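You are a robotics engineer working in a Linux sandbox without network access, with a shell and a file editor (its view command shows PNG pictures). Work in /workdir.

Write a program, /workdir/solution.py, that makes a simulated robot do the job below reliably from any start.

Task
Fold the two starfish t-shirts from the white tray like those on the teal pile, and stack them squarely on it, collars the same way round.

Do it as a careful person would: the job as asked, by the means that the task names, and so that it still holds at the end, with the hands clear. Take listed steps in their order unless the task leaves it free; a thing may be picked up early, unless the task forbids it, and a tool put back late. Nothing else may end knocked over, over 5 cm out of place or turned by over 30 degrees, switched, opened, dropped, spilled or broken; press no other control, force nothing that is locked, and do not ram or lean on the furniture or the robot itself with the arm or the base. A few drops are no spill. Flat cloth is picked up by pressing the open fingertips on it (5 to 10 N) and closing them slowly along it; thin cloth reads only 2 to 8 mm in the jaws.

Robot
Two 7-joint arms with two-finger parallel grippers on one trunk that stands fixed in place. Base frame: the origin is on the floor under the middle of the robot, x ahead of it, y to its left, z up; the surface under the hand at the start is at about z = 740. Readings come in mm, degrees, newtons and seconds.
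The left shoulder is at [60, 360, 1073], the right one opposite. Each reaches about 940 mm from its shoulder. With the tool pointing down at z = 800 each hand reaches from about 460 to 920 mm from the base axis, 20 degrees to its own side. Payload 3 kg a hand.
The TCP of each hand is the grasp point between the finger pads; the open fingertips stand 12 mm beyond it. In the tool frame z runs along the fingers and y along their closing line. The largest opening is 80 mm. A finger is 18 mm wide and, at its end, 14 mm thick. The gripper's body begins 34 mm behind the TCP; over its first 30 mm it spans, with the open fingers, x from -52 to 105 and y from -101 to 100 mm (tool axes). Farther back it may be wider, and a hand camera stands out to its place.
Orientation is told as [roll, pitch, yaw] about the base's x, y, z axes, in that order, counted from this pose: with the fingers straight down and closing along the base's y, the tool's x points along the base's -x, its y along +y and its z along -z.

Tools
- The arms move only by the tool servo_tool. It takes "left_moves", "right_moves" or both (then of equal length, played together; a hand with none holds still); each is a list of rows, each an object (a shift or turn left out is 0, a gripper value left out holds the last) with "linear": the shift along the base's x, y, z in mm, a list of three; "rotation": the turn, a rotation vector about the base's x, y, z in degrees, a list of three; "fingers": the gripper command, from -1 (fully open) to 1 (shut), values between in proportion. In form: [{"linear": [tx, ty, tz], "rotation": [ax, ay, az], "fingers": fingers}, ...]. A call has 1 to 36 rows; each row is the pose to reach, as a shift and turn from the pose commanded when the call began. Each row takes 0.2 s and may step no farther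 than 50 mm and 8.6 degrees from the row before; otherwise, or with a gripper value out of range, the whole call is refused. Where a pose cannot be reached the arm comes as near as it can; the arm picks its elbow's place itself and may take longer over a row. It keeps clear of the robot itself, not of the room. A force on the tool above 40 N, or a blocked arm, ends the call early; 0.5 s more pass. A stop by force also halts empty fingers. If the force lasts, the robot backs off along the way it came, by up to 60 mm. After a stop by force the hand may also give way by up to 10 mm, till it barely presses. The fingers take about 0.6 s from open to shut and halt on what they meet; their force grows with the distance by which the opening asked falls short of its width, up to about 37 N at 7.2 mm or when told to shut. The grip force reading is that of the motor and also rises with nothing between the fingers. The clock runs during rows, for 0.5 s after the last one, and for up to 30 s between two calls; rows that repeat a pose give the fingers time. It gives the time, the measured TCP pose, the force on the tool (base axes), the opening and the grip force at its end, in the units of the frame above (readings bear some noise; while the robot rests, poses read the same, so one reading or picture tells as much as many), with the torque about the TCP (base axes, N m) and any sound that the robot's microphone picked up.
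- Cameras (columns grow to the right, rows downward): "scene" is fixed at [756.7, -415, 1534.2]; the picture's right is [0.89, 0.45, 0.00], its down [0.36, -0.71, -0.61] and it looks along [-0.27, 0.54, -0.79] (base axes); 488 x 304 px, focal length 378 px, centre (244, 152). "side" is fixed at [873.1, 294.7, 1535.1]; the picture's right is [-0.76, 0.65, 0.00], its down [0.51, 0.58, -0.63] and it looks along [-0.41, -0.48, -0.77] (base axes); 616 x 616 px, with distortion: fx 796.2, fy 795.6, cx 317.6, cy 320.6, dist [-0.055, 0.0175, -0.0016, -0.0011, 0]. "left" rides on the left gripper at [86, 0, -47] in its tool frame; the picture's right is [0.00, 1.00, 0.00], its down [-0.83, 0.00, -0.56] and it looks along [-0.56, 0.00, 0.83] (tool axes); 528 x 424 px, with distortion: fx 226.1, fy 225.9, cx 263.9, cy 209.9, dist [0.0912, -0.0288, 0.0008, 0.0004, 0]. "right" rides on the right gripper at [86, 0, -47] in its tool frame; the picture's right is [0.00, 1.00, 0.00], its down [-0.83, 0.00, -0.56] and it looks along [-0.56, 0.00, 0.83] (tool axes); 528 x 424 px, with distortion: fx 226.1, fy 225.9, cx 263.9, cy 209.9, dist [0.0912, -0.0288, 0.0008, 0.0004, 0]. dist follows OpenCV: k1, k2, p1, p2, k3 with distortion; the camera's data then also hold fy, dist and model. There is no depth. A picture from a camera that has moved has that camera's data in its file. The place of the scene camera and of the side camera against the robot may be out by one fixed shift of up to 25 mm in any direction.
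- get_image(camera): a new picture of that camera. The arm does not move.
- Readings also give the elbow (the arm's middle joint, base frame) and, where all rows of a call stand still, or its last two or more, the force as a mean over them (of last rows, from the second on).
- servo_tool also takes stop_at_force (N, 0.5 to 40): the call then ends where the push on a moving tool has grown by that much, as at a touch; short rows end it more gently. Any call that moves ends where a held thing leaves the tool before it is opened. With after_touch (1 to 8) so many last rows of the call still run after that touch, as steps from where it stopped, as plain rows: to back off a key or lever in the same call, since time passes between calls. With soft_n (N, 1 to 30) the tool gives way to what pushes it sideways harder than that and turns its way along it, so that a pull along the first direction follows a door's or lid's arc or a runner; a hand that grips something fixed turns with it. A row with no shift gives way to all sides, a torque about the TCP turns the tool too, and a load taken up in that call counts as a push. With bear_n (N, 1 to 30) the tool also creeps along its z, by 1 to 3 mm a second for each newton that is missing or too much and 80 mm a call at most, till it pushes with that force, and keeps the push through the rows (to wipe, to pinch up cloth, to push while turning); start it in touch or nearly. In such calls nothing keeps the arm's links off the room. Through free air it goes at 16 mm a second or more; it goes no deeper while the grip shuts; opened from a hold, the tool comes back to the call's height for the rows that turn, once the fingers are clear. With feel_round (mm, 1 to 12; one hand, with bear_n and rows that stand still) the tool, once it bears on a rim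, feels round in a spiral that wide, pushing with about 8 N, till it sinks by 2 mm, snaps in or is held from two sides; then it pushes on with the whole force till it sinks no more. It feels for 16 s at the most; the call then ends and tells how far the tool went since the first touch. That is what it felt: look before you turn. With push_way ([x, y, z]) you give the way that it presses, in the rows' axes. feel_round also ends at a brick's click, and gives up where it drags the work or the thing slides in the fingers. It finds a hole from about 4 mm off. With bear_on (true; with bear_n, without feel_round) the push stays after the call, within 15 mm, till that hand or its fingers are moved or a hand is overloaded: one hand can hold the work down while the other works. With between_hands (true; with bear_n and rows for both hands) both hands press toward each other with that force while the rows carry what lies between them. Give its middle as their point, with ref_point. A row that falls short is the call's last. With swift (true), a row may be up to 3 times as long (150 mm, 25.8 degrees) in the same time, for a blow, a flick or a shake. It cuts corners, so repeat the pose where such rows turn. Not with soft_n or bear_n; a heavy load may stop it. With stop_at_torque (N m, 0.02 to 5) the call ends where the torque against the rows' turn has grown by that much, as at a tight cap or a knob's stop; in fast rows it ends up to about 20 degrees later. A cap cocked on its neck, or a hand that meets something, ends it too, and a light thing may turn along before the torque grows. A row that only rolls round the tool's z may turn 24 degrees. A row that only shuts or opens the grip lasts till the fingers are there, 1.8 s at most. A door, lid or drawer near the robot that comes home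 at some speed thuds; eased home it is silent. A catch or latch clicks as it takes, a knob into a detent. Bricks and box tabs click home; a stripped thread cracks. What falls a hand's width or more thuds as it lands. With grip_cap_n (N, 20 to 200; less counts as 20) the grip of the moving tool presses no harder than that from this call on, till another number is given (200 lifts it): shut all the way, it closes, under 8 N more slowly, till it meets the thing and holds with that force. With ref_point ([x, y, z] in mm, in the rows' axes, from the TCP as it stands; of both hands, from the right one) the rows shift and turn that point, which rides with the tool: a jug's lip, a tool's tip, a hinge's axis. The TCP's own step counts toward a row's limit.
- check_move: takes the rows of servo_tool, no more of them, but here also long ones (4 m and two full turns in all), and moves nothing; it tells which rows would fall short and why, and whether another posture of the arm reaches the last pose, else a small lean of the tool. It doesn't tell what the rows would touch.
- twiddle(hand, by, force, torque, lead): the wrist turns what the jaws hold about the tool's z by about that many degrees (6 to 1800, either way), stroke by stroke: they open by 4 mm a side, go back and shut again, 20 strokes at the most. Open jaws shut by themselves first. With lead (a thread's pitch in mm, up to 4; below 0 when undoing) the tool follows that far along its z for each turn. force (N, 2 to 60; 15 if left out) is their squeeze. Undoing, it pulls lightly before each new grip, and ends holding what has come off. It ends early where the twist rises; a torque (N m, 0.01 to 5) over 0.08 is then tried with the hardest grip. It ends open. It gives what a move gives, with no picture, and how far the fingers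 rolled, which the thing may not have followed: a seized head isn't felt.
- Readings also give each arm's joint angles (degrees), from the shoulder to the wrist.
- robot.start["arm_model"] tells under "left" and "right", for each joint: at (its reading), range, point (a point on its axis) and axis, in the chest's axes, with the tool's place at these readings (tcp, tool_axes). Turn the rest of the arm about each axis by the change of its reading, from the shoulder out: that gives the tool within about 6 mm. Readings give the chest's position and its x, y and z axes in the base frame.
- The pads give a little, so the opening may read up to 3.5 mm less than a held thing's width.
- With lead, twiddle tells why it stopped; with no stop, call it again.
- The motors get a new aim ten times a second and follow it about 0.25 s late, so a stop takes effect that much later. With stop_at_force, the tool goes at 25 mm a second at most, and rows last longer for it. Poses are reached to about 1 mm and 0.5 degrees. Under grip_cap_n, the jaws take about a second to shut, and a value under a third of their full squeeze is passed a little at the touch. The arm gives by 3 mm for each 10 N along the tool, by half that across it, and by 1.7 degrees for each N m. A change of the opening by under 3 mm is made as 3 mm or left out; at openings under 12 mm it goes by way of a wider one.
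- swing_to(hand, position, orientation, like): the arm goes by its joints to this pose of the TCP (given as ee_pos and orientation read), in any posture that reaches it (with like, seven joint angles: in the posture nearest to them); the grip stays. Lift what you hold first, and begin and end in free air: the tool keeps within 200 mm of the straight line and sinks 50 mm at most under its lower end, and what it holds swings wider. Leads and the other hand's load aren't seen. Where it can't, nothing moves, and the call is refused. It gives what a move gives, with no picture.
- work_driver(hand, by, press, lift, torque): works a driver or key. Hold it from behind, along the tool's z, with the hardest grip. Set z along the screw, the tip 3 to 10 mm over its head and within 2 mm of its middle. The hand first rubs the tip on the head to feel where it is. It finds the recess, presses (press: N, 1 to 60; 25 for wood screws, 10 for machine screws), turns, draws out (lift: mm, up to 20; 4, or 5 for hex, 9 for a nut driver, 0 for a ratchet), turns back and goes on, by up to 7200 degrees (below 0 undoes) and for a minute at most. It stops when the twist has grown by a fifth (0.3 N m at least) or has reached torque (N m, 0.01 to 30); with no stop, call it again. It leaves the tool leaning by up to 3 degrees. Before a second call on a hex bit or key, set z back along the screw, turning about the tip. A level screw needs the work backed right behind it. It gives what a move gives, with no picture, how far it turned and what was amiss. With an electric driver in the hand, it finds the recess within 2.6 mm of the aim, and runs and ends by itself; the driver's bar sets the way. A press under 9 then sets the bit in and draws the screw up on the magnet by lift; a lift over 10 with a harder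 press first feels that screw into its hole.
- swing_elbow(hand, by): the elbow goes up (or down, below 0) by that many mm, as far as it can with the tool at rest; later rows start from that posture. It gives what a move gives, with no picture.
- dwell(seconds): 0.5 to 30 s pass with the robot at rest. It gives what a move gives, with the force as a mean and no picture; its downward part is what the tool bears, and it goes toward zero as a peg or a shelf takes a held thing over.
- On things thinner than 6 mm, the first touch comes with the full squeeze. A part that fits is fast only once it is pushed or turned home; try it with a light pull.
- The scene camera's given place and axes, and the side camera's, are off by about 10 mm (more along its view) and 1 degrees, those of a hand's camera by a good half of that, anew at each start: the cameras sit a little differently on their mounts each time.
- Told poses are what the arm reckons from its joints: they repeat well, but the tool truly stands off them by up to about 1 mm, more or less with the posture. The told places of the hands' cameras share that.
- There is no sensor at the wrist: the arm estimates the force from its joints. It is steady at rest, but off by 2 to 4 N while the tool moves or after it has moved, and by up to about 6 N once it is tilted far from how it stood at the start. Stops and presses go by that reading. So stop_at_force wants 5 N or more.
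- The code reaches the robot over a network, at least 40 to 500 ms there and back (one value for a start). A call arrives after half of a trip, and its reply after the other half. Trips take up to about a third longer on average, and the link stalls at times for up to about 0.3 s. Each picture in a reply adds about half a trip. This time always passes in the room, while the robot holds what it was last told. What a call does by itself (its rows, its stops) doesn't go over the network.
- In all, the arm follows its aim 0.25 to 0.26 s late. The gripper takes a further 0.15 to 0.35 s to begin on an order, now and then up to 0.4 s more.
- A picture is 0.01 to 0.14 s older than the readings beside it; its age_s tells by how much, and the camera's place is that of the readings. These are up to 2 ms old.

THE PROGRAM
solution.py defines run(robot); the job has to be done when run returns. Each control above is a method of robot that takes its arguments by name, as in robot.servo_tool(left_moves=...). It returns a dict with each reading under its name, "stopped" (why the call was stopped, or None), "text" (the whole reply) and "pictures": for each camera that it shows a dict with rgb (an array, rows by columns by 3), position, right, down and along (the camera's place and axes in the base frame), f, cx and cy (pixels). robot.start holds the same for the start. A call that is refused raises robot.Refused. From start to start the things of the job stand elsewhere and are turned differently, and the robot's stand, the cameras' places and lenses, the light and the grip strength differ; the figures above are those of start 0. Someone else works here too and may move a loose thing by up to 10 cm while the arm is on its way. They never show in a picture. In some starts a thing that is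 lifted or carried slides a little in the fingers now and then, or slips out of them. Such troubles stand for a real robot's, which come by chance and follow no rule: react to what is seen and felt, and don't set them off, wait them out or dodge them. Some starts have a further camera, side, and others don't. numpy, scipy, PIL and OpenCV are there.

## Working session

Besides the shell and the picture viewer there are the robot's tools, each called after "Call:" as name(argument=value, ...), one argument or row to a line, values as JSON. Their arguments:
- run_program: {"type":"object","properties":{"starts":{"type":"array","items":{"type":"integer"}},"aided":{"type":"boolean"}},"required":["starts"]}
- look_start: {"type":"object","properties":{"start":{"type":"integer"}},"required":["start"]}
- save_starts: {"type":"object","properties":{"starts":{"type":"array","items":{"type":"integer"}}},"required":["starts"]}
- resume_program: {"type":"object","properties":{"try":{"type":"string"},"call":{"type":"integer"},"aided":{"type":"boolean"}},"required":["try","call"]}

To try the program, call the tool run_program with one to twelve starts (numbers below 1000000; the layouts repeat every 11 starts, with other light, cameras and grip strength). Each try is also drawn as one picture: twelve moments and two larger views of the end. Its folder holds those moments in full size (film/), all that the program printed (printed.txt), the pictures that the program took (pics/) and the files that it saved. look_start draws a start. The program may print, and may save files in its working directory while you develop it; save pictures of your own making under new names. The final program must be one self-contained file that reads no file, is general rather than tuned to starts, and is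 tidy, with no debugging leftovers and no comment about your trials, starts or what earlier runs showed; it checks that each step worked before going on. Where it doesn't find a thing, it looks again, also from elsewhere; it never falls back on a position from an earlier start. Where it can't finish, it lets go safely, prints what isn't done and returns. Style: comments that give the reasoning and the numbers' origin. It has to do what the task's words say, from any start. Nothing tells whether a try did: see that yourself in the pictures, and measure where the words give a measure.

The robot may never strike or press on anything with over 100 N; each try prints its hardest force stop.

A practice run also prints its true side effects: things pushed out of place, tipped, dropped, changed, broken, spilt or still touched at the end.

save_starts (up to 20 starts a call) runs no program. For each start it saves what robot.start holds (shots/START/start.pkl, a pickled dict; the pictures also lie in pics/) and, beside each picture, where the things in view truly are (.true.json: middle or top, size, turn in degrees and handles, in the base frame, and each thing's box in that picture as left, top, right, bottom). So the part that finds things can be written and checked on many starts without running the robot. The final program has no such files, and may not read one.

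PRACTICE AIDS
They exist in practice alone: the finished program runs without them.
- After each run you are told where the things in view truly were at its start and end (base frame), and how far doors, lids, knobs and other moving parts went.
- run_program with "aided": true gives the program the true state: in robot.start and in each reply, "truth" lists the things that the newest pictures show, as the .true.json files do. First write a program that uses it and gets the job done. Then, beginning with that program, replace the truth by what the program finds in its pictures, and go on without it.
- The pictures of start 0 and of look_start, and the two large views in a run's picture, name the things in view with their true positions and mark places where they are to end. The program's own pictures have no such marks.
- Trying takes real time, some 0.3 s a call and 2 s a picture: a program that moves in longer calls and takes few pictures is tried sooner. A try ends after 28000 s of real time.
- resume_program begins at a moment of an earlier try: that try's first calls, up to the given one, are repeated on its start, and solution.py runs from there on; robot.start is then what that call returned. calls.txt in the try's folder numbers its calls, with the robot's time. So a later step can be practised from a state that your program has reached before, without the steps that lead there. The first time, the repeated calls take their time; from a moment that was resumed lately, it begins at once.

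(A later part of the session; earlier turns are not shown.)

View /workdir/tmp/a.png

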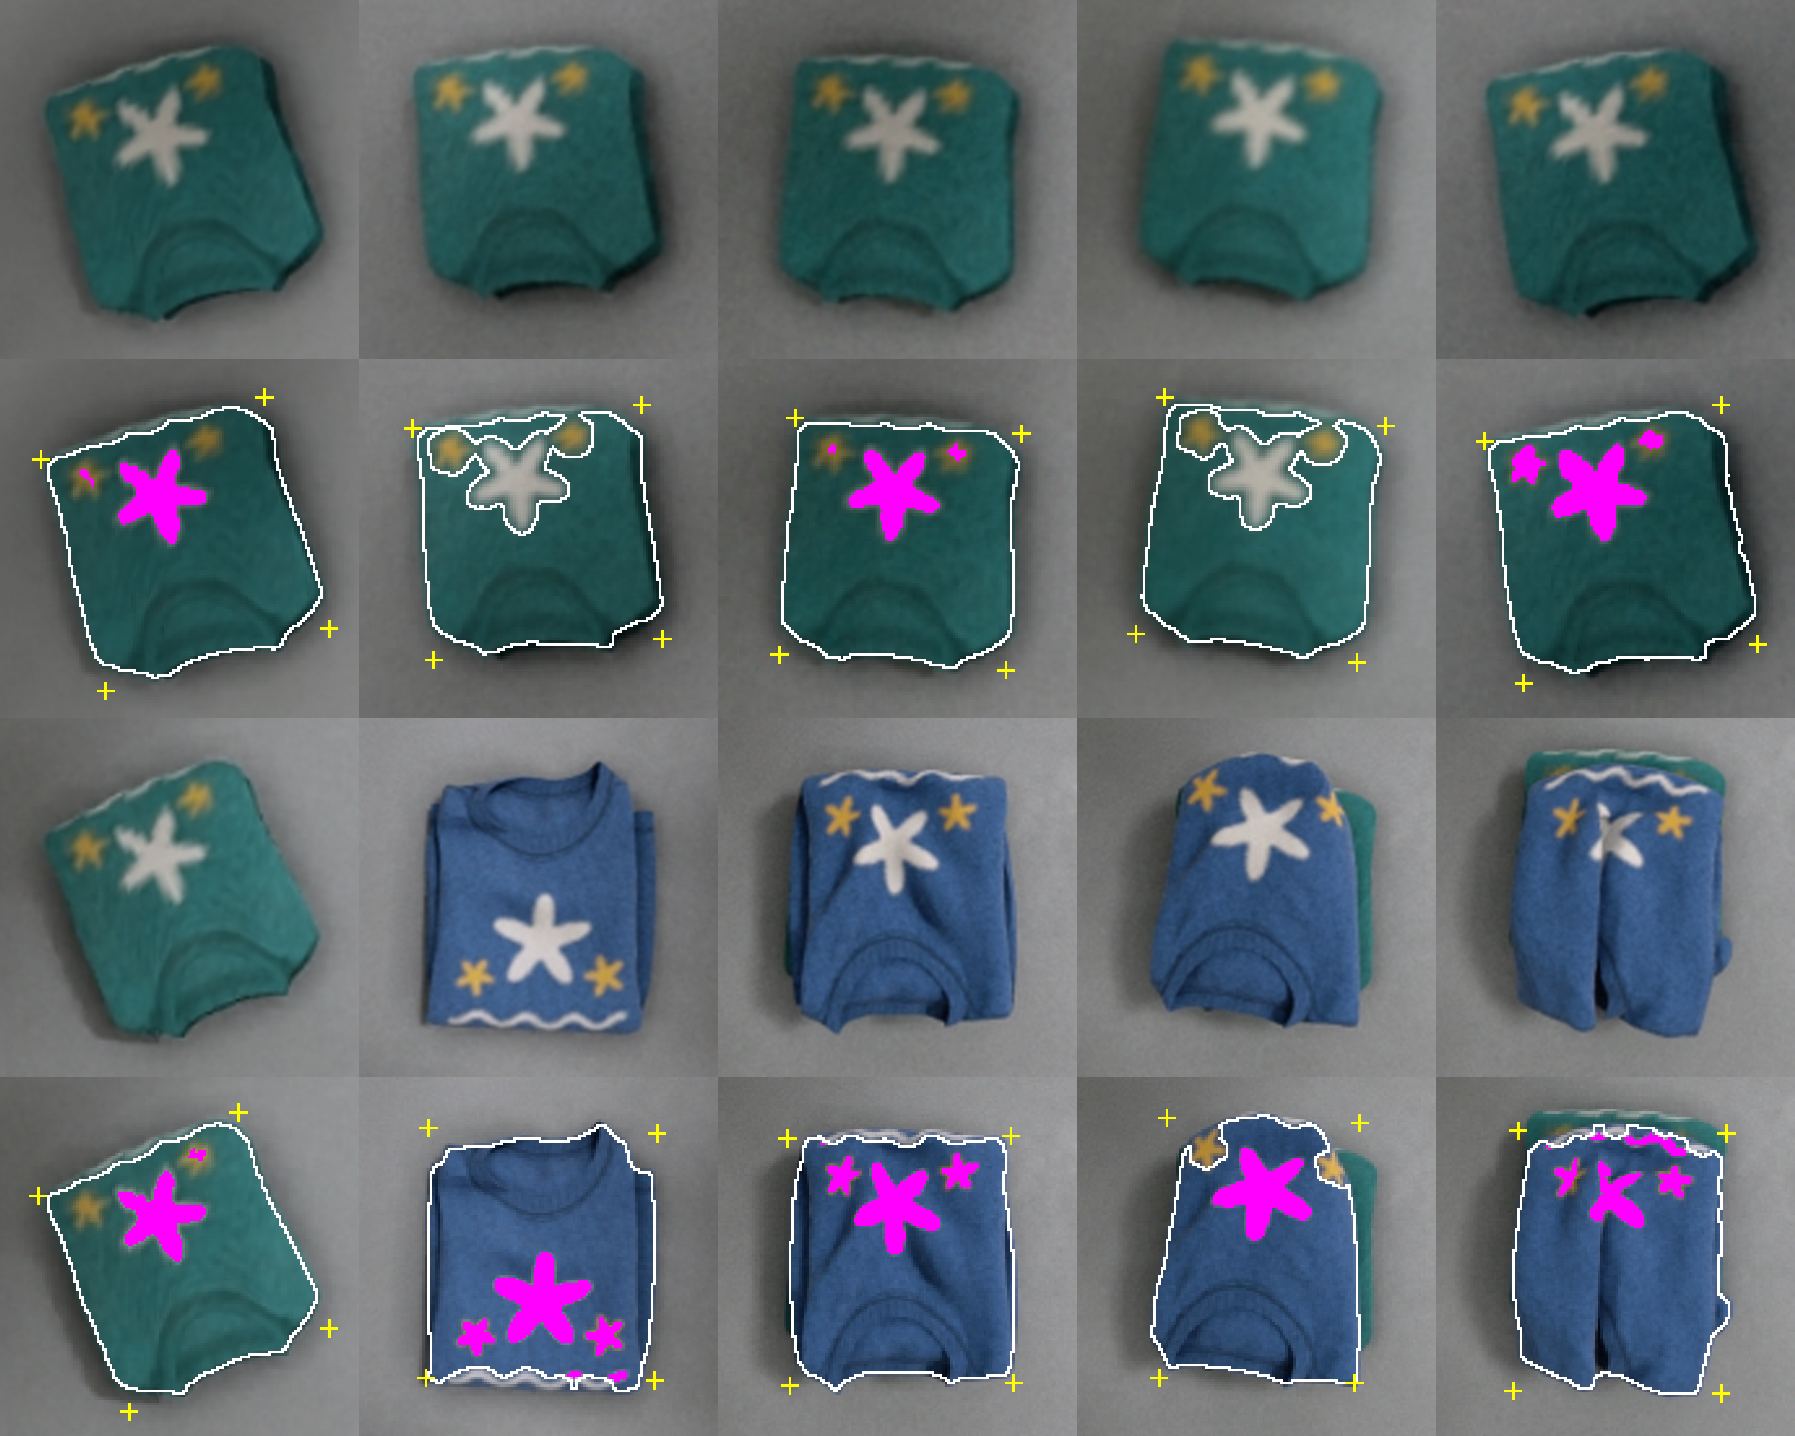

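```bash
cd /workdir; ls; ls src dev tmp runs; cat src/p0.py src/p1.py
```

```text
dev
pics
runs
shots
solution.py
src
start0
tmp
dev:
base.py
dbg.py
exp1.py
exp10.py
exp11.py
exp2.py
exp3.py
exp4.py
exp5.py
exp6.py
exp7.py
exp8.py
exp9.py
fit1.py
kin.py
lib1.py
lib2.py
mont.py
show.sh
vis.py

runs:
002_start1
003_start0
004_start0
005_start0
005_start1
005_start10
005_start2
005_start3
005_start4
005_start5
005_start6
005_start7
005_start8
005_start9
006_start0
006_start1
006_start2
006_start4
006_start5
006_start9
007_start5
008_start5
009_start5
010_start5
011_start5
012_start5
013_start5
014_start5
015_start5
016_start5
017_start5

src:
p0.py
p1.py
p2.py

tmp:
a.png
dry.py
k.py
sheet_a.png
sheet_b.png
sheet_c.png
sheet_d.png
t1.py
t2.py
"""Fold the two starfish T-shirts and stack them on the teal pile.

Plan: the tray stands where both arms reach, so it is slid aside and put back last.
Each shirt is shaken out, laid face down by its shoulders, folded at both sides and
then collar over hem. Only the right arm reaches the pile, and a packet that hangs
from one pinch creases, so the packet is drawn over the table and up onto the pile.

Lengths are in mm and angles in degrees, in the base frame.
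"""
import cv2
import numpy as np
from scipy import ndimage
from scipy.interpolate import PchipInterpolator
from scipy.optimize import minimize
from scipy.spatial.transform import Rotation

TABLE = 740.0
HANDS = ("left", "right")


class Setback(Exception):
    """A step didn't work; looking again and redoing it may help."""


class Stuck(Exception):
    """Redoing the step won't help."""


def unit(v):
    v = np.asarray(v, float)
    return v / max(np.linalg.norm(v), 1e-9)


def way(angle):
    """The level unit vector with this heading."""
    return np.array([np.cos(np.radians(angle)), np.sin(np.radians(angle))])


def heading(v):
    return float(np.degrees(np.arctan2(v[1], v[0])))


def wrap(angle, period=360.0):
    return (angle + period / 2) % period - period / 2


def distance(a, b):
    return float(np.linalg.norm(np.asarray(a, float) - b))


class Frame:
    """A frame on the table: coordinates are (across, to the left; along, the heading)."""

    def __init__(self, origin, angle):
        self.origin, self.angle = np.array(origin, float), wrap(angle)
        self.left, self.along = way(angle + 90), way(angle)

    def world(self, points):
        return self.origin + np.asarray(points, float) @ np.array([self.left, self.along])

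    def local(self, points):
        return (np.asarray(points, float) - self.origin) @ np.array([self.left, self.along]).T


# ---------------------------------------------------------------- seeing

CELL = 2.0  # mm per cell of a top view: about one pixel of a hand camera 450 mm up
CORNER, EXTENT = np.array([200.0, -1400.0]), np.array([840.0, 1900.0])  # both tables
TRAY_SIZE, TRAY_RIM = np.array([190.0, 360.0]), TABLE + 45


def project(picture, points):
    """Pixels of base-frame points (OpenCV's lens model); far outside if not in view."""
    ray = points - picture["position"]
    depth = np.maximum(ray @ picture["along"], 1e-3)
    x, y = ray @ picture["right"] / depth, ray @ picture["down"] / depth
    k1, k2, p1, p2, k3 = picture.get("dist", np.zeros(5))
    r2 = np.minimum(x * x + y * y, 2.6)  # beyond the picture's corners the polynomial turns back
    gain = 1 + k1 * r2 + k2 * r2 ** 2 + k3 * r2 ** 3
    u = x * gain + 2 * p1 * x * y + p2 * (r2 + 2 * x * x)
    v = y * gain + p1 * (r2 + 2 * y * y) + 2 * p2 * x * y
    pixels = [picture["f"] * u + picture["cx"], picture.get("fy", picture["f"]) * v + picture["cy"]]
    return np.clip(np.stack(pixels, -1), -1e4, 1e4).astype(np.float32)


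def disc(radius):
    size = 2 * round(radius / CELL) + 1
    return cv2.getStructuringElement(cv2.MORPH_ELLIPSE, (size, size))


class TopView:
    """A picture redrawn as a map of the level plane at one height, with the table as white."""

    def __init__(self, picture, height):
        x, y = np.meshgrid(*[np.arange(c, c + e, CELL) for c, e in zip(CORNER, EXTENT)], indexing="ij")
        self.y = y
        pixels = project(picture, np.stack([x, y, np.full_like(x, height)], -1))
        rows, columns = picture["rgb"].shape[:2]
        self.seen = ((pixels > 2) & (pixels < [columns - 3, rows - 3])).all(-1)
        # The offset keeps the colour ratios of dark, grainy pixels near grey.
        rgb = cv2.remap(picture["rgb"], pixels, None, cv2.INTER_LINEAR).astype(np.float32) + 4
        grey = self.seen & (rgb.max(-1) < 1.25 * rgb.min(-1)) & (rgb.min(-1) > 50)
        self.rgb = rgb / (np.median(rgb[grey], axis=0) if grey.any() else 128.0)

    def mask(self, colour):
        """Each threshold lies about midway between the thing's ratio and its nearest rival's."""
        r, g, b = np.moveaxis(self.rgb, -1, 0)
        return self.seen & {
            "blue": (b > 1.6 * r) & (b > 1.2 * g) & (b > 0.2),
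            "orange": (r > 1.6 * g) & (r > 2 * b) & (r > 0.3),
            "teal": (g > 1.6 * r) & (g > 0.92 * b) & (g > 0.2),
            "wood": (r > 1.25 * b) & (r < 1.45 * g) & (r > 0.6),
        }[colour]

    def patch(self, colour, y_max):
        """The largest patch of this colour to the right of y_max, or None."""
        dyed = self.mask(colour) & (self.y < y_max)
        # Closing takes in the print's wave, which lies on the very edge of a folded shirt.
        whole = cv2.morphologyEx(ndimage.median_filter(dyed.astype(np.uint8), 3), cv2.MORPH_CLOSE, disc(6))
        labels, count = ndimage.label(ndimage.binary_fill_holes(whole))
        if count == 0:
            return None
        sizes = np.bincount(labels.ravel())[1:]
        if sizes.max() * CELL ** 2 < 4000:  # a fifth of a crumpled shirt
            return None
        mask = labels == 1 + sizes.argmax()
        # Unlike table that shows through a hole, the white and yellow print is bright in green.
        inner = cv2.erode(mask.astype(np.uint8), disc(4)) > 0
        printed = inner & ~dyed & (self.rgb[..., 1] > 1.4 * np.median(self.rgb[..., 1][mask]))
        return Patch(mask, printed, cut_off=(ndimage.binary_dilation(mask, iterations=2) & ~self.seen).any())

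    def table_edge(self):
        """The y at which the grey table ends and the wooden one begins, or None."""
        band = slice(*((np.array([400, 750]) - CORNER[0]) / CELL).astype(int))
        wooden = np.flatnonzero(self.mask("wood")[band].mean(0) > 0.5)
        return self.y[0, wooden[0]] - 15 if len(wooden) > 10 else None  # a 15 mm gap parts them

    def tray(self):
        """The tray's frame, from its rim: a thin bright line in a view of the rim's height."""
        light = np.log(self.rgb.min(-1))
        ridge = np.clip(cv2.GaussianBlur(light, (0, 0), 0.8) - cv2.GaussianBlur(light, (0, 0), 3), 0, 0.1)
        ridge *= ndimage.binary_erosion(self.seen, iterations=8)
        corners = np.array([(1, 1), (-1, 1), (-1, -1), (1, -1), (1, 1)]) * (TRAY_SIZE - 4) / 2
        rim = np.array([np.linspace(a, b, 60)[5:-5] for a, b in zip(corners, corners[1:])])
        coarse = cv2.resize(cv2.dilate(ridge, disc(2)), None, fx=0.5, fy=0.5, interpolation=cv2.INTER_AREA)
        guesses = []
        for angle in range(-90, 90, 2):
            stencil = np.zeros((111, 111), np.float32)
            i, j = np.rint(Frame((0, 0), angle).world(rim) / (2 * CELL) + 55).astype(int).reshape(-1, 2).T
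            np.add.at(stencil, (i, j), 1)
            score = cv2.filter2D(coarse, -1, stencil, borderType=cv2.BORDER_CONSTANT)
            cell = np.array(np.unravel_index(score.argmax(), score.shape))
            guesses.append((score.max(), *(CORNER + (2 * cell + 0.5) * CELL), angle))
        smooth = cv2.GaussianBlur(ridge, (0, 0), 1)

        def sides(x):
            cells = (Frame(x[:2], x[2]).world(rim) - CORNER) / CELL
            return ndimage.map_coordinates(smooth, np.moveaxis(cells, -1, 0), order=1).mean(-1)

        best = climb(lambda x: sides(x).sum(), max(guesses)[1:], (3, 3, 1))
        # Any long edge scores on one side; only the tray does on three.
        return Frame(best[:2], best[2]) if np.sort(sides(best))[1] > 0.02 else None


def climb(score, start, steps):
    """The nearest maximum of a score."""
    start = np.array(start, float)
    simplex = np.vstack([start, start + np.diag(steps)])
    options = dict(initial_simplex=simplex, xatol=0.3, fatol=1e-3, maxfev=300)
    return minimize(lambda x: -score(x), start, method="Nelder-Mead", options=options).x


class Patch:
    """A garment's silhouette on the table."""

    def __init__(self, mask, printed, cut_off):
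        self.cut_off = cut_off
        self.points = CORNER + CELL * np.argwhere(mask)
        self.print_points = CORNER + CELL * np.argwhere(printed)
        self.middle = self.points.mean(0)
        self.area = len(self.points) * CELL ** 2
        inside, outside = (cv2.distanceTransform(m.astype(np.uint8), cv2.DIST_L2, 5) for m in (mask, ~mask))
        self._depth = CELL * np.where(mask, inside - 0.5, 0.5 - outside)

    def depth(self, points):
        """How far inside the outline points lie; negative outside."""
        cells = (np.asarray(points, float) - CORNER) / CELL
        flat = ndimage.map_coordinates(self._depth, cells.reshape(-1, 2).T, order=1, mode="nearest")
        return flat.reshape(cells.shape[:-1])

    def inset(self, point, depth):
        """The point that lies so deep inside and nearest to the given one."""
        deep = self.points[np.abs(self.depth(self.points) - depth) < CELL]
        if len(deep) == 0:
            return self.middle
        return deep[np.linalg.norm(deep - point, axis=1).argmin()]

    def tip(self, direction):
        """A pinch at the end that sticks out farthest this way: its place and its way inward."""
        reach = self.points @ direction
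        end = self.points[reach > reach.max() - 5].mean(0)
        near = self.points[np.linalg.norm(self.points - end, axis=1) < 50]
        inward = unit(near.mean(0) - end)
        return self.inset(end + 18 * inward, 13), inward


class Packet:
    """A folded shirt, print up. Its frame is at its middle and heads toward the collar."""

    def __init__(self, patch):
        # The starfish lies toward the folded edge, which tells the collar's end of the box.
        self.printed = len(patch.print_points) * CELL ** 2 > 1000
        toward_collar = heading(patch.middle - patch.print_points.mean(0)) if self.printed else 0.0
        box_angle = cv2.minAreaRect(patch.points.astype(np.float32))[2]
        frame = Frame(patch.middle, toward_collar + wrap(box_angle - toward_collar, 90))
        # The two sides need not be parallel: the axis is the line midway between them.
        x, y = frame.local(patch.points).T
        cuts = np.linspace(*np.percentile(y, [12, 75]), 9)
        sides = np.array([(x[m].min(), x[m].max()) for m in np.abs(y - cuts[:, None]) < 4])
        slope, offset = np.polyfit(cuts, sides.mean(1), 1)
        frame = Frame(frame.world((offset, 0)), frame.angle + np.degrees(np.arctan(slope)))
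        x, y = frame.local(patch.points).T
        fold = np.median([y[np.abs(x - c) < 5].min() for c in np.linspace(-0.3, 0.3, 7) * np.ptp(x)])
        collar = np.percentile(y, 99.7)
        self.frame = Frame(frame.world((0, (fold + collar) / 2)), frame.angle)
        self.width, self.length = np.median(np.ptp(sides, axis=1)) + CELL, collar - fold + CELL
        self.fill = patch.area / (self.width * self.length)
        self.overhang = np.abs(x).max() - self.width / 2
```

```bash
cd /workdir; cat src/p2.py; cat dev/dbg.py
```

```text
# ---------------------------------------------------------------- the shirt's pattern

# Half the outline of a shirt lying flat, as (across, up from the hem): hem, armpit, cuff,
# sleeve tip, shoulder seam, neck and collar.
HALF_OUTLINE = np.array([(147, 0), (147, 226), (180, 218), (232, 290), (122, 352), (57, 378), (48, 390), (20, 384)], float)
OUTLINE = np.vstack([HALF_OUTLINE, HALF_OUTLINE[::-1] * (-1, 1)])
CENTRE, STARFISH = np.array([0.0, 210.0]), np.array([0.0, 245.0])
# Where the left ones are pinched: 15 mm inside, so that both panels come between the fingers.
PINCH_AT = {"shoulder": (110, 341), "hem": (132, 16), "sleeve": (210, 285)}
# Pairs that a shirt hangs open from, best first; +1 is the pattern's left side.
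PAIRS = [(("shoulder", 1), ("shoulder", -1)), (("hem", 1), ("hem", -1))] + [
    (("hem", side), (top, side)) for top in ("sleeve", "shoulder") for side in (1, -1)]
EDGE_POINTS = np.vstack([np.linspace(a, b, int(distance(a, b) / 6) + 1, endpoint=False)
                         for a, b in zip(OUTLINE, np.roll(OUTLINE, -1, 0))])


def landmark(name, side):
    return np.array(PINCH_AT[name], float) * (side, 1)


class Fold:
    """A straight crease in the pattern: what lies beyond it is turned over."""

    def __init__(self, angle=0.0, offset=400.0):  # by default, no crease
        self.angle, self.offset, self.normal = angle, offset, way(angle)

    def beyond(self, points):
        return (points - CENTRE) @ self.normal - self.offset

    def apply(self, points):
        return points - 2 * np.maximum(self.beyond(points), 0)[..., None] * self.normal

    def parts(self):
        """Outlines of the part that stays and of the part that is turned over."""
        over = self.beyond(EDGE_POINTS) > 0
        return EDGE_POINTS[~over], self.apply(EDGE_POINTS[over])


def drawn(polygons, middle, cell, size):
    image = np.zeros((size, size), np.uint8)
    for polygon in polygons:
        if len(polygon) > 2:
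            corners = ((polygon - middle) / cell + (size - 1) / 2)[:, ::-1]
            cv2.fillPoly(image, [np.rint(corners * 16).astype(np.int32)], 1, shift=4)
    return image


def grid(cell, size):
    return (np.moveaxis(np.indices((size, size)), 0, -1) - (size - 1) / 2) * cell


class Lie:
    """How a shirt lies: the pattern in a frame, with at most one crease."""

    def __init__(self, patch, frame, fold):
        self.patch, self.frame, self.fold = patch, frame, fold
        model = drawn(fold.parts(), CENTRE, 5, 132) > 0
        # Drawing widens the model by half a cell, so the silhouette is widened alike.
        real = patch.depth(frame.world(CENTRE + grid(5, 132))) > -2.5
        self.overlap = (model & real).sum() / max((model | real).sum(), patch.area / 25)

    def refined(self):
        """The best fit near this one."""
        def lie(x):
            frame = Frame(x[:2] - Frame((0, 0), x[2]).world(CENTRE), x[2])
            return Lie(self.patch, frame, Fold(*x[3:]))

        start = [*self.frame.world(CENTRE), self.frame.angle]
        if self.fold.beyond(OUTLINE).max() > 0:
            start += [self.fold.angle, self.fold.offset]
        return lie(climb(lambda x: lie(x).overlap, start, (10, 10, 4, 4, 10)[:len(start)]))

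    def place(self, point):
        return self.frame.world(self.fold.apply(np.asarray(point, float)))

    def stray(self, around, radius):
        """How far the real outline strays from the pattern's around a point of the pattern."""
        near = EDGE_POINTS[np.linalg.norm(EDGE_POINTS - around, axis=1) < radius]
        return np.percentile(np.abs(self.patch.depth(self.place(near))), 80)

    def exposed(self, name, side):
        """Whether this corner lies free: on the outline, and neither over nor under the rest."""
        point = landmark(name, side)
        other = self.fold.parts()[int(self.fold.beyond(point) < 0)].astype(np.float32)
        covered = len(other) > 2 and cv2.pointPolygonTest(other, tuple(self.fold.apply(point)), True) > -12
        # A shoulder will do with its sleeve tucked in, so it is judged toward the neck.
        around = point - (20 * side, 0) if name == "shoulder" else point
        return not covered and self.stray(around, 42) < 12

    def print_up(self):
        """Whether the part that isn't turned over lies print up."""
        near = np.linalg.norm(self.patch.print_points - self.place(STARFISH), axis=1) < 90
        showing = near.sum() * CELL ** 2 > 150
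        return showing != (self.fold.beyond(STARFISH) > 0)


class Matcher:
    """Finds how a shirt lies by comparing its silhouette with every once-folded pattern."""

    def __init__(self):
        # Creases that turn over more than half are the same shapes seen from the other side.
        folds = [Fold(a, o) for a in range(0, 360, 6) for o in range(0, 250, 14)]
        self.folds = [Fold()] + [f for f in folds if f.beyond(OUTLINE).max() > 25]
        self.middles = [CENTRE + grid(10, 66)[drawn(f.parts(), CENTRE, 10, 66) > 0].mean(0) for f in self.folds]
        self.shapes = np.array([drawn(f.parts(), m, 10, 60).ravel() for f, m in zip(self.folds, self.middles)], np.float32)

    def match(self, patch):
        # With the centroids laid together, only the turn and the crease are left to try.
        angles = np.arange(0, 360, 5)
        real = np.array([patch.depth(Frame(patch.middle, a).world(grid(10, 60))).ravel() > -5 for a in angles], np.float32)
        common = self.shapes @ real.T
        overlap = common / (self.shapes.sum(1)[:, None] + real.sum(1) - common)
        lies = []
        for _ in range(6):
            k, a = np.unravel_index(overlap.argmax(), overlap.shape)
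            origin = patch.middle - Frame((0, 0), angles[a]).world(self.middles[k])
            lies.append(Lie(patch, Frame(origin, angles[a]), self.folds[k]).refined())
            overlap[:, np.abs(wrap(angles - angles[a])) < 18] = 0
        return max(lies, key=lambda lie: lie.overlap)


def dbg_draw(view, patch=None, lie=None, marks=(), box=(200, 1000, -700, 200), text=''):
    im = np.clip(view.rgb*130, 0, 255).astype(np.uint8)[..., ::-1].copy()
    px = lambda P: np.rint(((np.asarray(P, float) - CORNER)/CELL)[..., ::-1]).astype(np.int32)
    if patch is not None:
        e = patch.points[patch.depth(patch.points) < 2]
        for p in px(e): im[p[1], p[0]] = (255, 255, 255)
        for p in px(patch.print_points): im[p[1], p[0]] = (255, 0, 255)
    if lie is not None:
        for part, c in zip(lie.fold.parts(), ((0, 255, 0), (0, 200, 255))):
            if len(part) > 2: cv2.polylines(im, [px(lie.frame.world(part))], True, c, 1)
        for n in PINCH_AT:
            for s in (1, -1):
                cv2.circle(im, tuple(px(lie.place(landmark(n, s)))), 3, (0, 255, 0) if lie.exposed(n, s) else (0, 0, 255), -1)
        text += f' {lie.overlap:.3f} up={int(lie.print_up())} a={patch.area/1000:.0f}'
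    for m in marks: cv2.drawMarker(im, tuple(px(m)), (0, 255, 255), cv2.MARKER_CROSS, 7)
    a, b = px([box[0], box[2]]), px([box[1], box[3]])
    im = im[max(a[1], 0):b[1], max(a[0], 0):b[0]].copy()
    cv2.putText(im, text, (3, 12), 0, .42, (0, 255, 255), 1)
    return im
```

```bash
cd /workdir; cat dev/lib1.py; cat dev/lib2.py; cat dev/kin.py
```

```text
import time, os
import numpy as np, cv2
from scipy import ndimage
from scipy.spatial.transform import Rotation as Rot

HANDS = ('left', 'right')
OTHER = {'left': 'right', 'right': 'left'}
SHOULDER = {'left': np.array([60., 360., 1073.]), 'right': np.array([60., -360., 1073.])}
R_DOWN = np.diag([-1.0, 1.0, -1.0])
TABLE = 740.0
TIP = 12.0
def rot_of(rpy):
    return Rot.from_euler('xyz', rpy, degrees=True).as_matrix() @ R_DOWN
def unit(v):
    v = np.asarray(v, float); return v / max(np.linalg.norm(v), 1e-9)
def heading(v): return float(np.degrees(np.arctan2(v[1], v[0])))
def way(a): return np.array([np.cos(np.radians(a)), np.sin(np.radians(a))])
def wrap(a, m=360.0): return (a + m/2) % m - m/2
def at(xy, z): return np.array([xy[0], xy[1], z], float)

def wrist_gap(hand, p, R):
    z = R[:, 2]; q = p - 207*z - SHOULDER[hand]
    along = q @ z; across = np.linalg.norm(q - along*z)
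    return np.hypot(along, across - 88)
def lean(hand, p, R, limit=700):
    out = unit((p - SHOULDER[hand])*[1, 1, 0]); axis = np.cross(out, [0, 0, 1.])
    sign = 1 if wrist_gap(hand, p, R) > 400 else -1
    for a in range(0, 100, 2):
        Q = Rot.from_rotvec(axis*a*sign, degrees=True).as_matrix() @ R
        if 240 <= wrist_gap(hand, p, Q) <= limit: break
    return Q
def jaw_yaw(hand, p, closing):
    az = heading(np.asarray(p)[:2] - SHOULDER[hand][:2])
    return az + wrap(closing - 90 - az, 180)
def fingers_for(gap): return float(np.clip(1 - gap/40.0, -1, 1))

class Arms:
    def __init__(s, robot):
        s.r = robot; s.p = {}; s.R = {}; s.sync(robot.start); s.t0 = time.time()
    def sync(s, rep):
        s.last = rep
        for h in HANDS:
            s.p[h] = np.array(rep[h+'_ee_pos'], float); s.R[h] = rot_of(rep[h+'_orientation'])
        return rep
    def yaw(s, h): return heading(-s.R[h][:, 0] if abs(s.R[h][2,0])<0.7 else np.cross(s.R[h][:,1],[0,0,1]))
    def play(s, legs, step=45, turn=8, tag='', **kw):
        """legs: list of {hand: dict(p=, R=/yaw=, gap=)}, optional 'step', 'n'."""
        cur = {h: (s.p[h].copy(), s.R[h].copy()) for h in HANDS}
        used = [h for h in HANDS if any(h in l for l in legs)]
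        rows = {h: [] for h in used}; gaps = {h: None for h in used}
        for leg in legs:
            goal = {}; n = leg.get('n', 1)
            for h in used:
                g = leg.get(h, {}); p = np.array(g.get('p', cur[h][0]), float)
                R = g['R'] if 'R' in g else lean(h, p, rot_of([0, 0, g['yaw']])) if 'yaw' in g else cur[h][1]
                rv = Rot.from_matrix(R @ cur[h][1].T).as_rotvec(degrees=True)
                goal[h] = (p, R, rv)
                n = max(n, int(np.ceil(max(np.linalg.norm(p-cur[h][0])/leg.get('step', step), np.linalg.norm(rv)/turn) - 1e-6)))
            for h in used:
                p, R, rv = goal[h]; g = leg.get(h, {})
                for i in range(1, n+1):
                    f = None
                    if 'gap' in g:
                        g0 = gaps[h] if gaps[h] is not None else s.last[h+'_finger_gap']
                        f = fingers_for(g0 + (g['gap']-g0)*i/n if g.get('slow') else g['gap'])
                    rows[h].append((cur[h][0] + (p-cur[h][0])*i/n, Rot.from_rotvec(rv*i/n, degrees=True).as_matrix() @ cur[h][1], f))
                if 'gap' in g: gaps[h] = g['gap']
                cur[h] = (p, R)
        N = len(rows[used[0]]); base = {h: (s.p[h], s.R[h]) for h in used}
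        for k in range(0, N, 36):
            args = {}
            for h in used:
                out = []
                for p, R, f in rows[h][k:k+36]:
                    row = dict(linear=(p-base[h][0]).tolist(), rotation=Rot.from_matrix(R @ base[h][1].T).as_rotvec(degrees=True).tolist())
                    if f is not None: row['fingers'] = f
                    out.append(row)
                args[h+'_moves'] = out; base[h] = rows[h][k:k+36][-1][:2]
            t = time.time(); t0 = s.last['time_s']
            rep = s.sync(s.r.servo_tool(**args, **kw))
            print(f"{tag:10s} n={len(out)} t={rep['time_s']} dt={rep['time_s']-t0:.1f} real={time.time()-t:.0f}", *[f"| {h[0]} {rep[h+'_ee_pos']} err={np.linalg.norm(s.p[h]-base[h][0]):.0f} F={rep[h+'_wrist_force']} gap={rep[h+'_finger_gap']}" for h in used], rep['stopped'] or '')
            extra = [l for l in rep['text'].split('\n') if not any(l.startswith(x) for x in ('time_s', 'left_', 'right_', 'chest', 'left joints', 'right joints'))]
            if extra: print('     >>', extra)
            if rep['stopped']: break
        return rep
    def fly(s, legs, **kw): return s.play(legs, step=110, turn=20, swift=True, **kw)
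    def pic(s, c):
        rep = s.r.get_image(camera=c); s.truth = {o['name']: o for o in rep.get('truth') or []}
        for o in rep.get('truth') or []:
            if 'own_corners' in o and 'blue' in o['name']: print('   T', o['name'], o['centre'], o['own_corners'], o['neck'], o['lies_open'], o['top_z'])
            elif 'teal' in o['name']: print('   T', o)
        return rep['pictures'][c]

def project(pic, P):
    Q=np.asarray(P,float)-pic['position']
    x,y,z=Q@pic['right'],Q@pic['down'],Q@pic['along']
    zz=np.maximum(z,1e-3); x=x/zz; y=y/zz
    k1,k2,p1,p2,k3=pic.get('dist',np.zeros(5))
    r2=np.minimum(x*x+y*y,2.6); g=1+k1*r2+k2*r2*r2+k3*r2**3
    xd=x*g+2*p1*x*y+p2*(r2+2*x*x); yd=y*g+p1*(r2+2*y*y)+2*p2*x*y
    u=pic['f']*xd+pic['cx']; v=pic.get('fy',pic['f'])*yd+pic['cy']
    u=np.where(z>1,u,-1e4)
    return np.stack([u,v],-1)
X0, Y0, RES = 150., -900., 2.
def ortho(pic, z=745, x0=X0, x1=1050, y0=Y0, y1=350, res=RES):
    X,Y=np.meshgrid(np.arange(x0,x1,res),np.arange(y0,y1,res),indexing='ij')
    uv=project(pic,np.stack([X,Y,np.full_like(X,z)],-1)).astype(np.float32)
    return cv2.remap(pic['rgb'],uv[...,0],uv[...,1],cv2.INTER_LINEAR)
def cloth_points(pic, blue, edge, near, z=745):
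    im = ortho(pic, z).astype(np.float32) + 4
    r, g, b = im[..., 0], im[..., 1], im[..., 2]
    m = ((b/r > 1.6) & (b/g > 1.2) & (b > 25)) if blue else ((r/g > 1.55) & (r > 40))
    m[:, int((edge+150-Y0)/RES):] = False
    m = ndimage.binary_fill_holes(ndimage.binary_opening(m, iterations=1))
    lab, n = ndimage.label(m)
    best = None
    for k in range(1, n+1):
        P = np.argwhere(lab == k)*RES + [X0, Y0]
        if len(P) < 300: continue
        d = np.linalg.norm(P - near, axis=1).min()
        if best is None or d < best[0]: best = (d, P)
    return None if best is None else best[1]
def look_pose(hand, target, height, yaw=0., pitch=22.):
    R = rot_of([0, pitch, yaw])
    cam = at(target, TABLE + height)
    return dict(p=cam - R @ np.array([86., 0, -47.]), R=R)
def pinch(A, goals, gap=30, rise=8, hover=830, n=4):
    A.play([{h: dict(p=at(g[0], hover), R=g[1], gap=gap) for h, g in goals.items()},
            {h: dict(p=at(g[0], TABLE+TIP+rise)) for h, g in goals.items()}], tag='down')
    A.play([{'n': n, **{h: {} for h in goals}}, {h: dict(gap=0) for h in goals}], bear_n=7, tag='close')

def look(A, c, h=480):
    A.play([{'left': dict(p=[420, 130, 950], yaw=-45, gap=30), 'right': dict(**look_pose('right', c, h), gap=80)}], tag='look', turn=8.5, step=49)
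    return A.pic('right')

def arc(A, goals, ends, z_end, height=0.75, n=8):
    legs = []
    for k in range(1, n+1):
        a = np.pi*k/n; leg = {}
        for h, (p, R) in goals.items():
            r = np.linalg.norm(ends[h] - p)/2; t = (1 - np.cos(a))/2
            q = at(p + t*(ends[h] - p), 756 + t*(z_end - 756) + height*r*np.sin(a))
            leg[h] = dict(p=q, R=lean(h, q, R, 708))
        legs.append(leg)
    A.play(legs, tag='arc', step=49)

def let_go(A, hands, gap=30, up=80):
    A.play([{h: dict(gap=gap) for h in hands}, {h: dict(p=A.p[h]+[0, 0, up]) for h in hands}], tag='let go')
Y = lambda a: rot_of([0, 0, a])

def check(A, poses):
    args = {}
    for leg in poses:
        for h, (p, R) in leg.items():
            args.setdefault(h+'_moves', []).append(dict(linear=(p-A.p[h]).tolist(), rotation=Rot.from_matrix(R @ A.R[h].T).as_rotvec(degrees=True).tolist()))
    t = A.r.check_move(**args)['text']; print('check:', t[:300]); return 'every row is in reach' in t
from scipy.interpolate import PchipInterpolator
def glide(A, h, keys, tag='glide'):
    """keys: (time, position, yaw, tilt toward heading yaw+off)"""
    T = [k[0] for k in keys]; f = PchipInterpolator(T, np.array([[*k[1], k[2], k[3]] for k in keys]))
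    legs = []
    for t in np.arange(0.2, T[-1] + .01, .2):
        x = f(t); legs.append({h: dict(p=x[:3], R=tipped(Y(x[3]), way(x[3] - 90), x[4]))})
    return A.play(legs, step=149, turn=25, swift=True, tag=tag)
def glide2(A, h, keys, tag='glide'):
    T = [k[0] for k in keys]; f = PchipInterpolator(T, np.array([[*k[1], k[2], k[3]] for k in keys]))
    legs = []
    for t in np.arange(0.2, T[-1] + .01, .2):
        x = f(t); legs.append({h: dict(p=x[:3], R=tipped(Y(x[3]), way(x[3] + 90), x[4]))})
    return A.play(legs, step=149, turn=25, swift=True, tag=tag)
def arm_capsules(hand, p, R):
    """(start, end, radius) of the links, with the elbow above the line shoulder-wrist"""
    S = SHOULDER[hand]; z = R[:, 2]
    top = p - 207*z
    out = top - S; out = unit(out - (out @ z)*z)
    W = top - 88*out
    d = min(np.linalg.norm(W - S), 719.); u = unit(W - S)
    a = (327**2 - 393**2 + d*d)/(2*d)
    E = S + a*u + np.sqrt(max(327**2 - a*a, 0))*unit(np.array([0, 0, 1.]) - u[2]*u)
    T = lambda x, y, zz: p + R @ np.array([x, y, zz], float)
    side = np.cross(z, out)
    return [(S - [0, 0, 330], S, 85), (S, E, 85), (E, W, 75), (W - 45*side, W + 45*side, 70), (top - 20*z, T(0, 0, -120), 55),
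            (T(0, -70, -65), T(0, 70, -65), 35), (T(-20, 0, -70), T(82, 0, -55), 32), (T(0, -20, 0), T(0, 20, 0), 15)]
def seg_gap(A, B):
    t = np.linspace(0, 1, 9)[:, None]
    best = 1e9
    for a0, a1, ra in A:
        P = a0 + t*(a1 - a0)
        for b0, b1, rb in B:
            d = b1 - b0; s = np.clip((P - b0) @ d/(d @ d), 0, 1)
            best = min(best, np.linalg.norm(P - b0 - s[:, None]*d, axis=1).min() - ra - rb)
    return best
def clearance(pl, Rl, pr, Rr):
    return seg_gap(arm_capsules('left', pl, Rl), arm_capsules('right', pr, Rr))
```

```bash
cd /workdir; cat dev/fit1.py | tail -40; for i in 5 6 7; do echo "=== exp$i"; cat dev/exp$i.py; done
```

```text
from scipy.optimize import minimize
HALF = np.array([(0,-12),(75,-10),(146,-5),(143,212),(153,203),(216,260),(185,298),(150,322),(118,333),(50,357),(42,368),(25,357),(0,354)], float)
OUTLINE = np.vstack([HALF, (HALF*[-1, 1])[-2:0:-1]])
def frame_pts(pose, P):
    u = way(pose[2]); v = way(pose[2] + 90)
    P = np.asarray(P, float)
    return np.array(pose[:2]) + P[..., :1]*v + (P[..., 1:] - 180)*u
def fit_flat(P, outline=OUTLINE, angles=range(0, 360, 10)):
    o = P.min(0) - 150; M = np.zeros((400, 400), np.uint8); ij = ((P - o)/RES).astype(int); M[ij[:, 0], ij[:, 1]] = 1
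    def iou(pose):
        T = np.zeros_like(M); cv2.fillPoly(T, [(((frame_pts(pose, outline) - o)/RES)[:, ::-1]*16).astype(np.int32)], 1, shift=4)
        i = np.count_nonzero(T & M); return i/(np.count_nonzero(T) + len(P) - i)
    c = P.mean(0)
    a = max(angles, key=lambda a: iou([*c, a]))
    x0 = np.array([*c, a])
    r = minimize(lambda x: -iou(x), x0, method='Nelder-Mead', options=dict(initial_simplex=np.vstack([x0, x0 + np.diag([12, 12, 5])]), xatol=.3))
    return r.x, -r.fun
def tipped(R, d, a):
    """R leaned by a degrees so that the fingertips point toward the level direction d"""
    return Rot.from_rotvec(np.cross(at(unit(d), 0), [0, 0, 1.])*a, degrees=True).as_matrix() @ R
=== exp5
def run(robot):
    A = Arms(robot); edge = 50; th = -3.; u = way(th); v = way(th+90)
    G = {'left': np.array([333., -128.]), 'right': np.array([329., -254.])}
    for tl in (10, 13, 16, 19, 22):
        goals = {h: (G[h], lean(h, at(G[h], 756), tipped(Y(th - 90*s), -s*v, tl))) for h, s in (('left', 1), ('right', -1))}
        pre = {h: (at(goals[h][0] + s*25*v + 25*u, 850), goals[h][1]) for h, s in (('left', 1), ('right', -1))}
        if check(A, [pre, {h: (at(G[h], 830), goals[h][1]) for h in HANDS}, {h: (at(G[h], 756), goals[h][1]) for h in HANDS}]): break
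    print('tilt', tl)
    ends = {h: G[h] + 338*u for h in HANDS}
    A.play([{h: dict(p=pre[h][0], R=pre[h][1], gap=34) for h in HANDS}], tag='pre')
    pinch(A, goals, gap=34, rise=12, n=5)
    A.pic('side'); A.pic('left')
    arc(A, goals, ends, 778, n=12, height=0.6)
    A.pic('side')
    let_go(A, HANDS)
    A.play([{'left': dict(p=[560, 20, 900], yaw=-70)}], tag='off')
    look(A, [600, -200], 350)
    A.play([{'right': look_pose('right', [520, -380], 130, -110, -10)}], tag='look')
    A.pic('right')
=== exp6
GAP, INSIDE, TILT = 46, 36, 12
def run(robot):
    A = Arms(robot); edge = 50; th = -3.; u = way(th); v = way(th+90); c = np.array([600., -200.])
    P = cloth_points(robot.start['pictures']['right'], True, edge, c, 752)
    S, T = (P - c) @ u, (P - c) @ v
    mid = (np.percentile(T, 1) + np.percentile(T, 99))/2; m = np.abs(T - mid) < 20
    fold, top = S[m].min(), S.max(); print('packet', np.percentile(T, [0, 1, 99, 100]), fold, top)
    yaw = th + 90; R = tipped(Y(yaw), u, TILT)
    g = c + mid*v + (fold + INSIDE - GAP/2 - 12*np.sin(np.radians(TILT)))*u
    A.play([{'left': dict(p=[600, 100, 900], R=rot_of([0, -20, 70]), gap=80), 'right': dict(p=at(g, 850), R=R, gap=GAP)}], tag='pre')
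    pinch(A, {'right': (g, R)}, gap=GAP, rise=16, hover=850, n=7)
    A.pic('right'); A.pic('side')
    A.play([{'right': dict(p=at(g + 20*u, 830))}, {'right': dict(p=at(g + 80*u, 930), R=Y(yaw))}, {'right': dict(p=at(g + 130*u, 1010))}], tag='lift')
    A.pic('side'); A.pic('right'); A.pic('left')
    pc, ph = np.array([457., -842.]), -4.; d = way(ph); R0 = rot_of([0, 0, ph - 90])
    A.play([{'right': dict(p=[540, -550, 1020], yaw=(yaw + ph - 90)/2)}, {'right': dict(p=at(pc + 100*d, 1010), R=R0)}], tag='carry')
    A.pic('right')
    A.play([{'right': dict(p=at(pc + 95*d, 965), R=R0)}, {'right': dict(p=at(pc + 20*d, 915), R=tipped(R0, d, 12))},
            {'right': dict(p=at(pc - 45*d, 850), R=tipped(R0, d, 25))}, {'right': dict(p=at(pc - 80*d, 806), R=tipped(R0, d, 35))}], tag='place', step=30)
    A.pic('right')
    A.play([{'right': dict(gap=45)}, {'right': dict(p=A.p['right'] + at(-50*d, 60))}], tag='let go')
    A.play([{'right': dict(**look_pose('right', pc, 330), gap=80)}], tag='look')
    A.pic('right')
    A.play([{'right': look_pose('right', pc + [-60, 220], 150, -75, 0)}], tag='look')
    A.pic('right')
=== exp7
GAP, INSIDE, TILT = 56, 48, 8
def run(robot):
    A = Arms(robot); edge = 50; th = -3.; u = way(th); v = way(th+90); c = np.array([600., -200.])
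    P = cloth_points(robot.start['pictures']['right'], True, edge, c, 748)
    S, T = (P - c) @ u, (P - c) @ v
    mid = (np.percentile(T, 1) + np.percentile(T, 99))/2; m = np.abs(T - mid) < 12
    top = np.percentile(S[m], 99.5); print('packet', top)
    yaw = th + 90; R = tipped(Y(yaw), -u, TILT)
    g = c + mid*v + (top - INSIDE + GAP/2 + 12*np.sin(np.radians(TILT)))*u
    A.play([{'left': dict(p=[560, 120, 900], R=rot_of([0, -30, 80]) if 0 else rot_of([0, -25, 75]), gap=80), 'right': dict(p=at(g, 850), R=R, gap=GAP)}], tag='pre')
    pinch(A, {'right': (g, R)}, gap=GAP, rise=14, hover=850, n=7)
    A.pic('right')
    A.play([{'right': dict(p=at(g - 20*u, 830))}, {'right': dict(p=at(g - 80*u, 930), R=Y(yaw))}, {'right': dict(p=at(g - 140*u, 1010))}], tag='lift')
    A.pic('side'); A.pic('right')
    pc, ph = np.array([457., -842.]), -4.; d = way(ph); R0 = rot_of([0, 0, ph - 90])
    A.play([{'right': dict(p=[480, -550, 1020], yaw=(yaw + ph - 90)/2)}, {'right': dict(p=at(pc - 95*d, 1010), R=R0)}], tag='carry')
    A.pic('right')
    A.play([{'right': dict(p=at(pc - 88*d, 965), R=R0)}, {'right': dict(p=at(pc - 20*d, 915), R=tipped(R0, -d, 12))},
            {'right': dict(p=at(pc + 45*d, 850), R=tipped(R0, -d, 25))}, {'right': dict(p=at(pc + 80*d, 803), R=tipped(R0, -d, 35))}], tag='place', step=30)
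    A.pic('right')
    A.play([{'right': dict(gap=45)}, {'right': dict(p=A.p['right'] + at(50*d, 60))}], tag='let go')
    A.play([{'right': dict(**look_pose('right', pc, 330), gap=80)}], tag='look')
    A.pic('right')
    A.play([{'right': look_pose('right', pc + [0, 200], 130, -90, -5)}], tag='look')
    A.pic('right')
```

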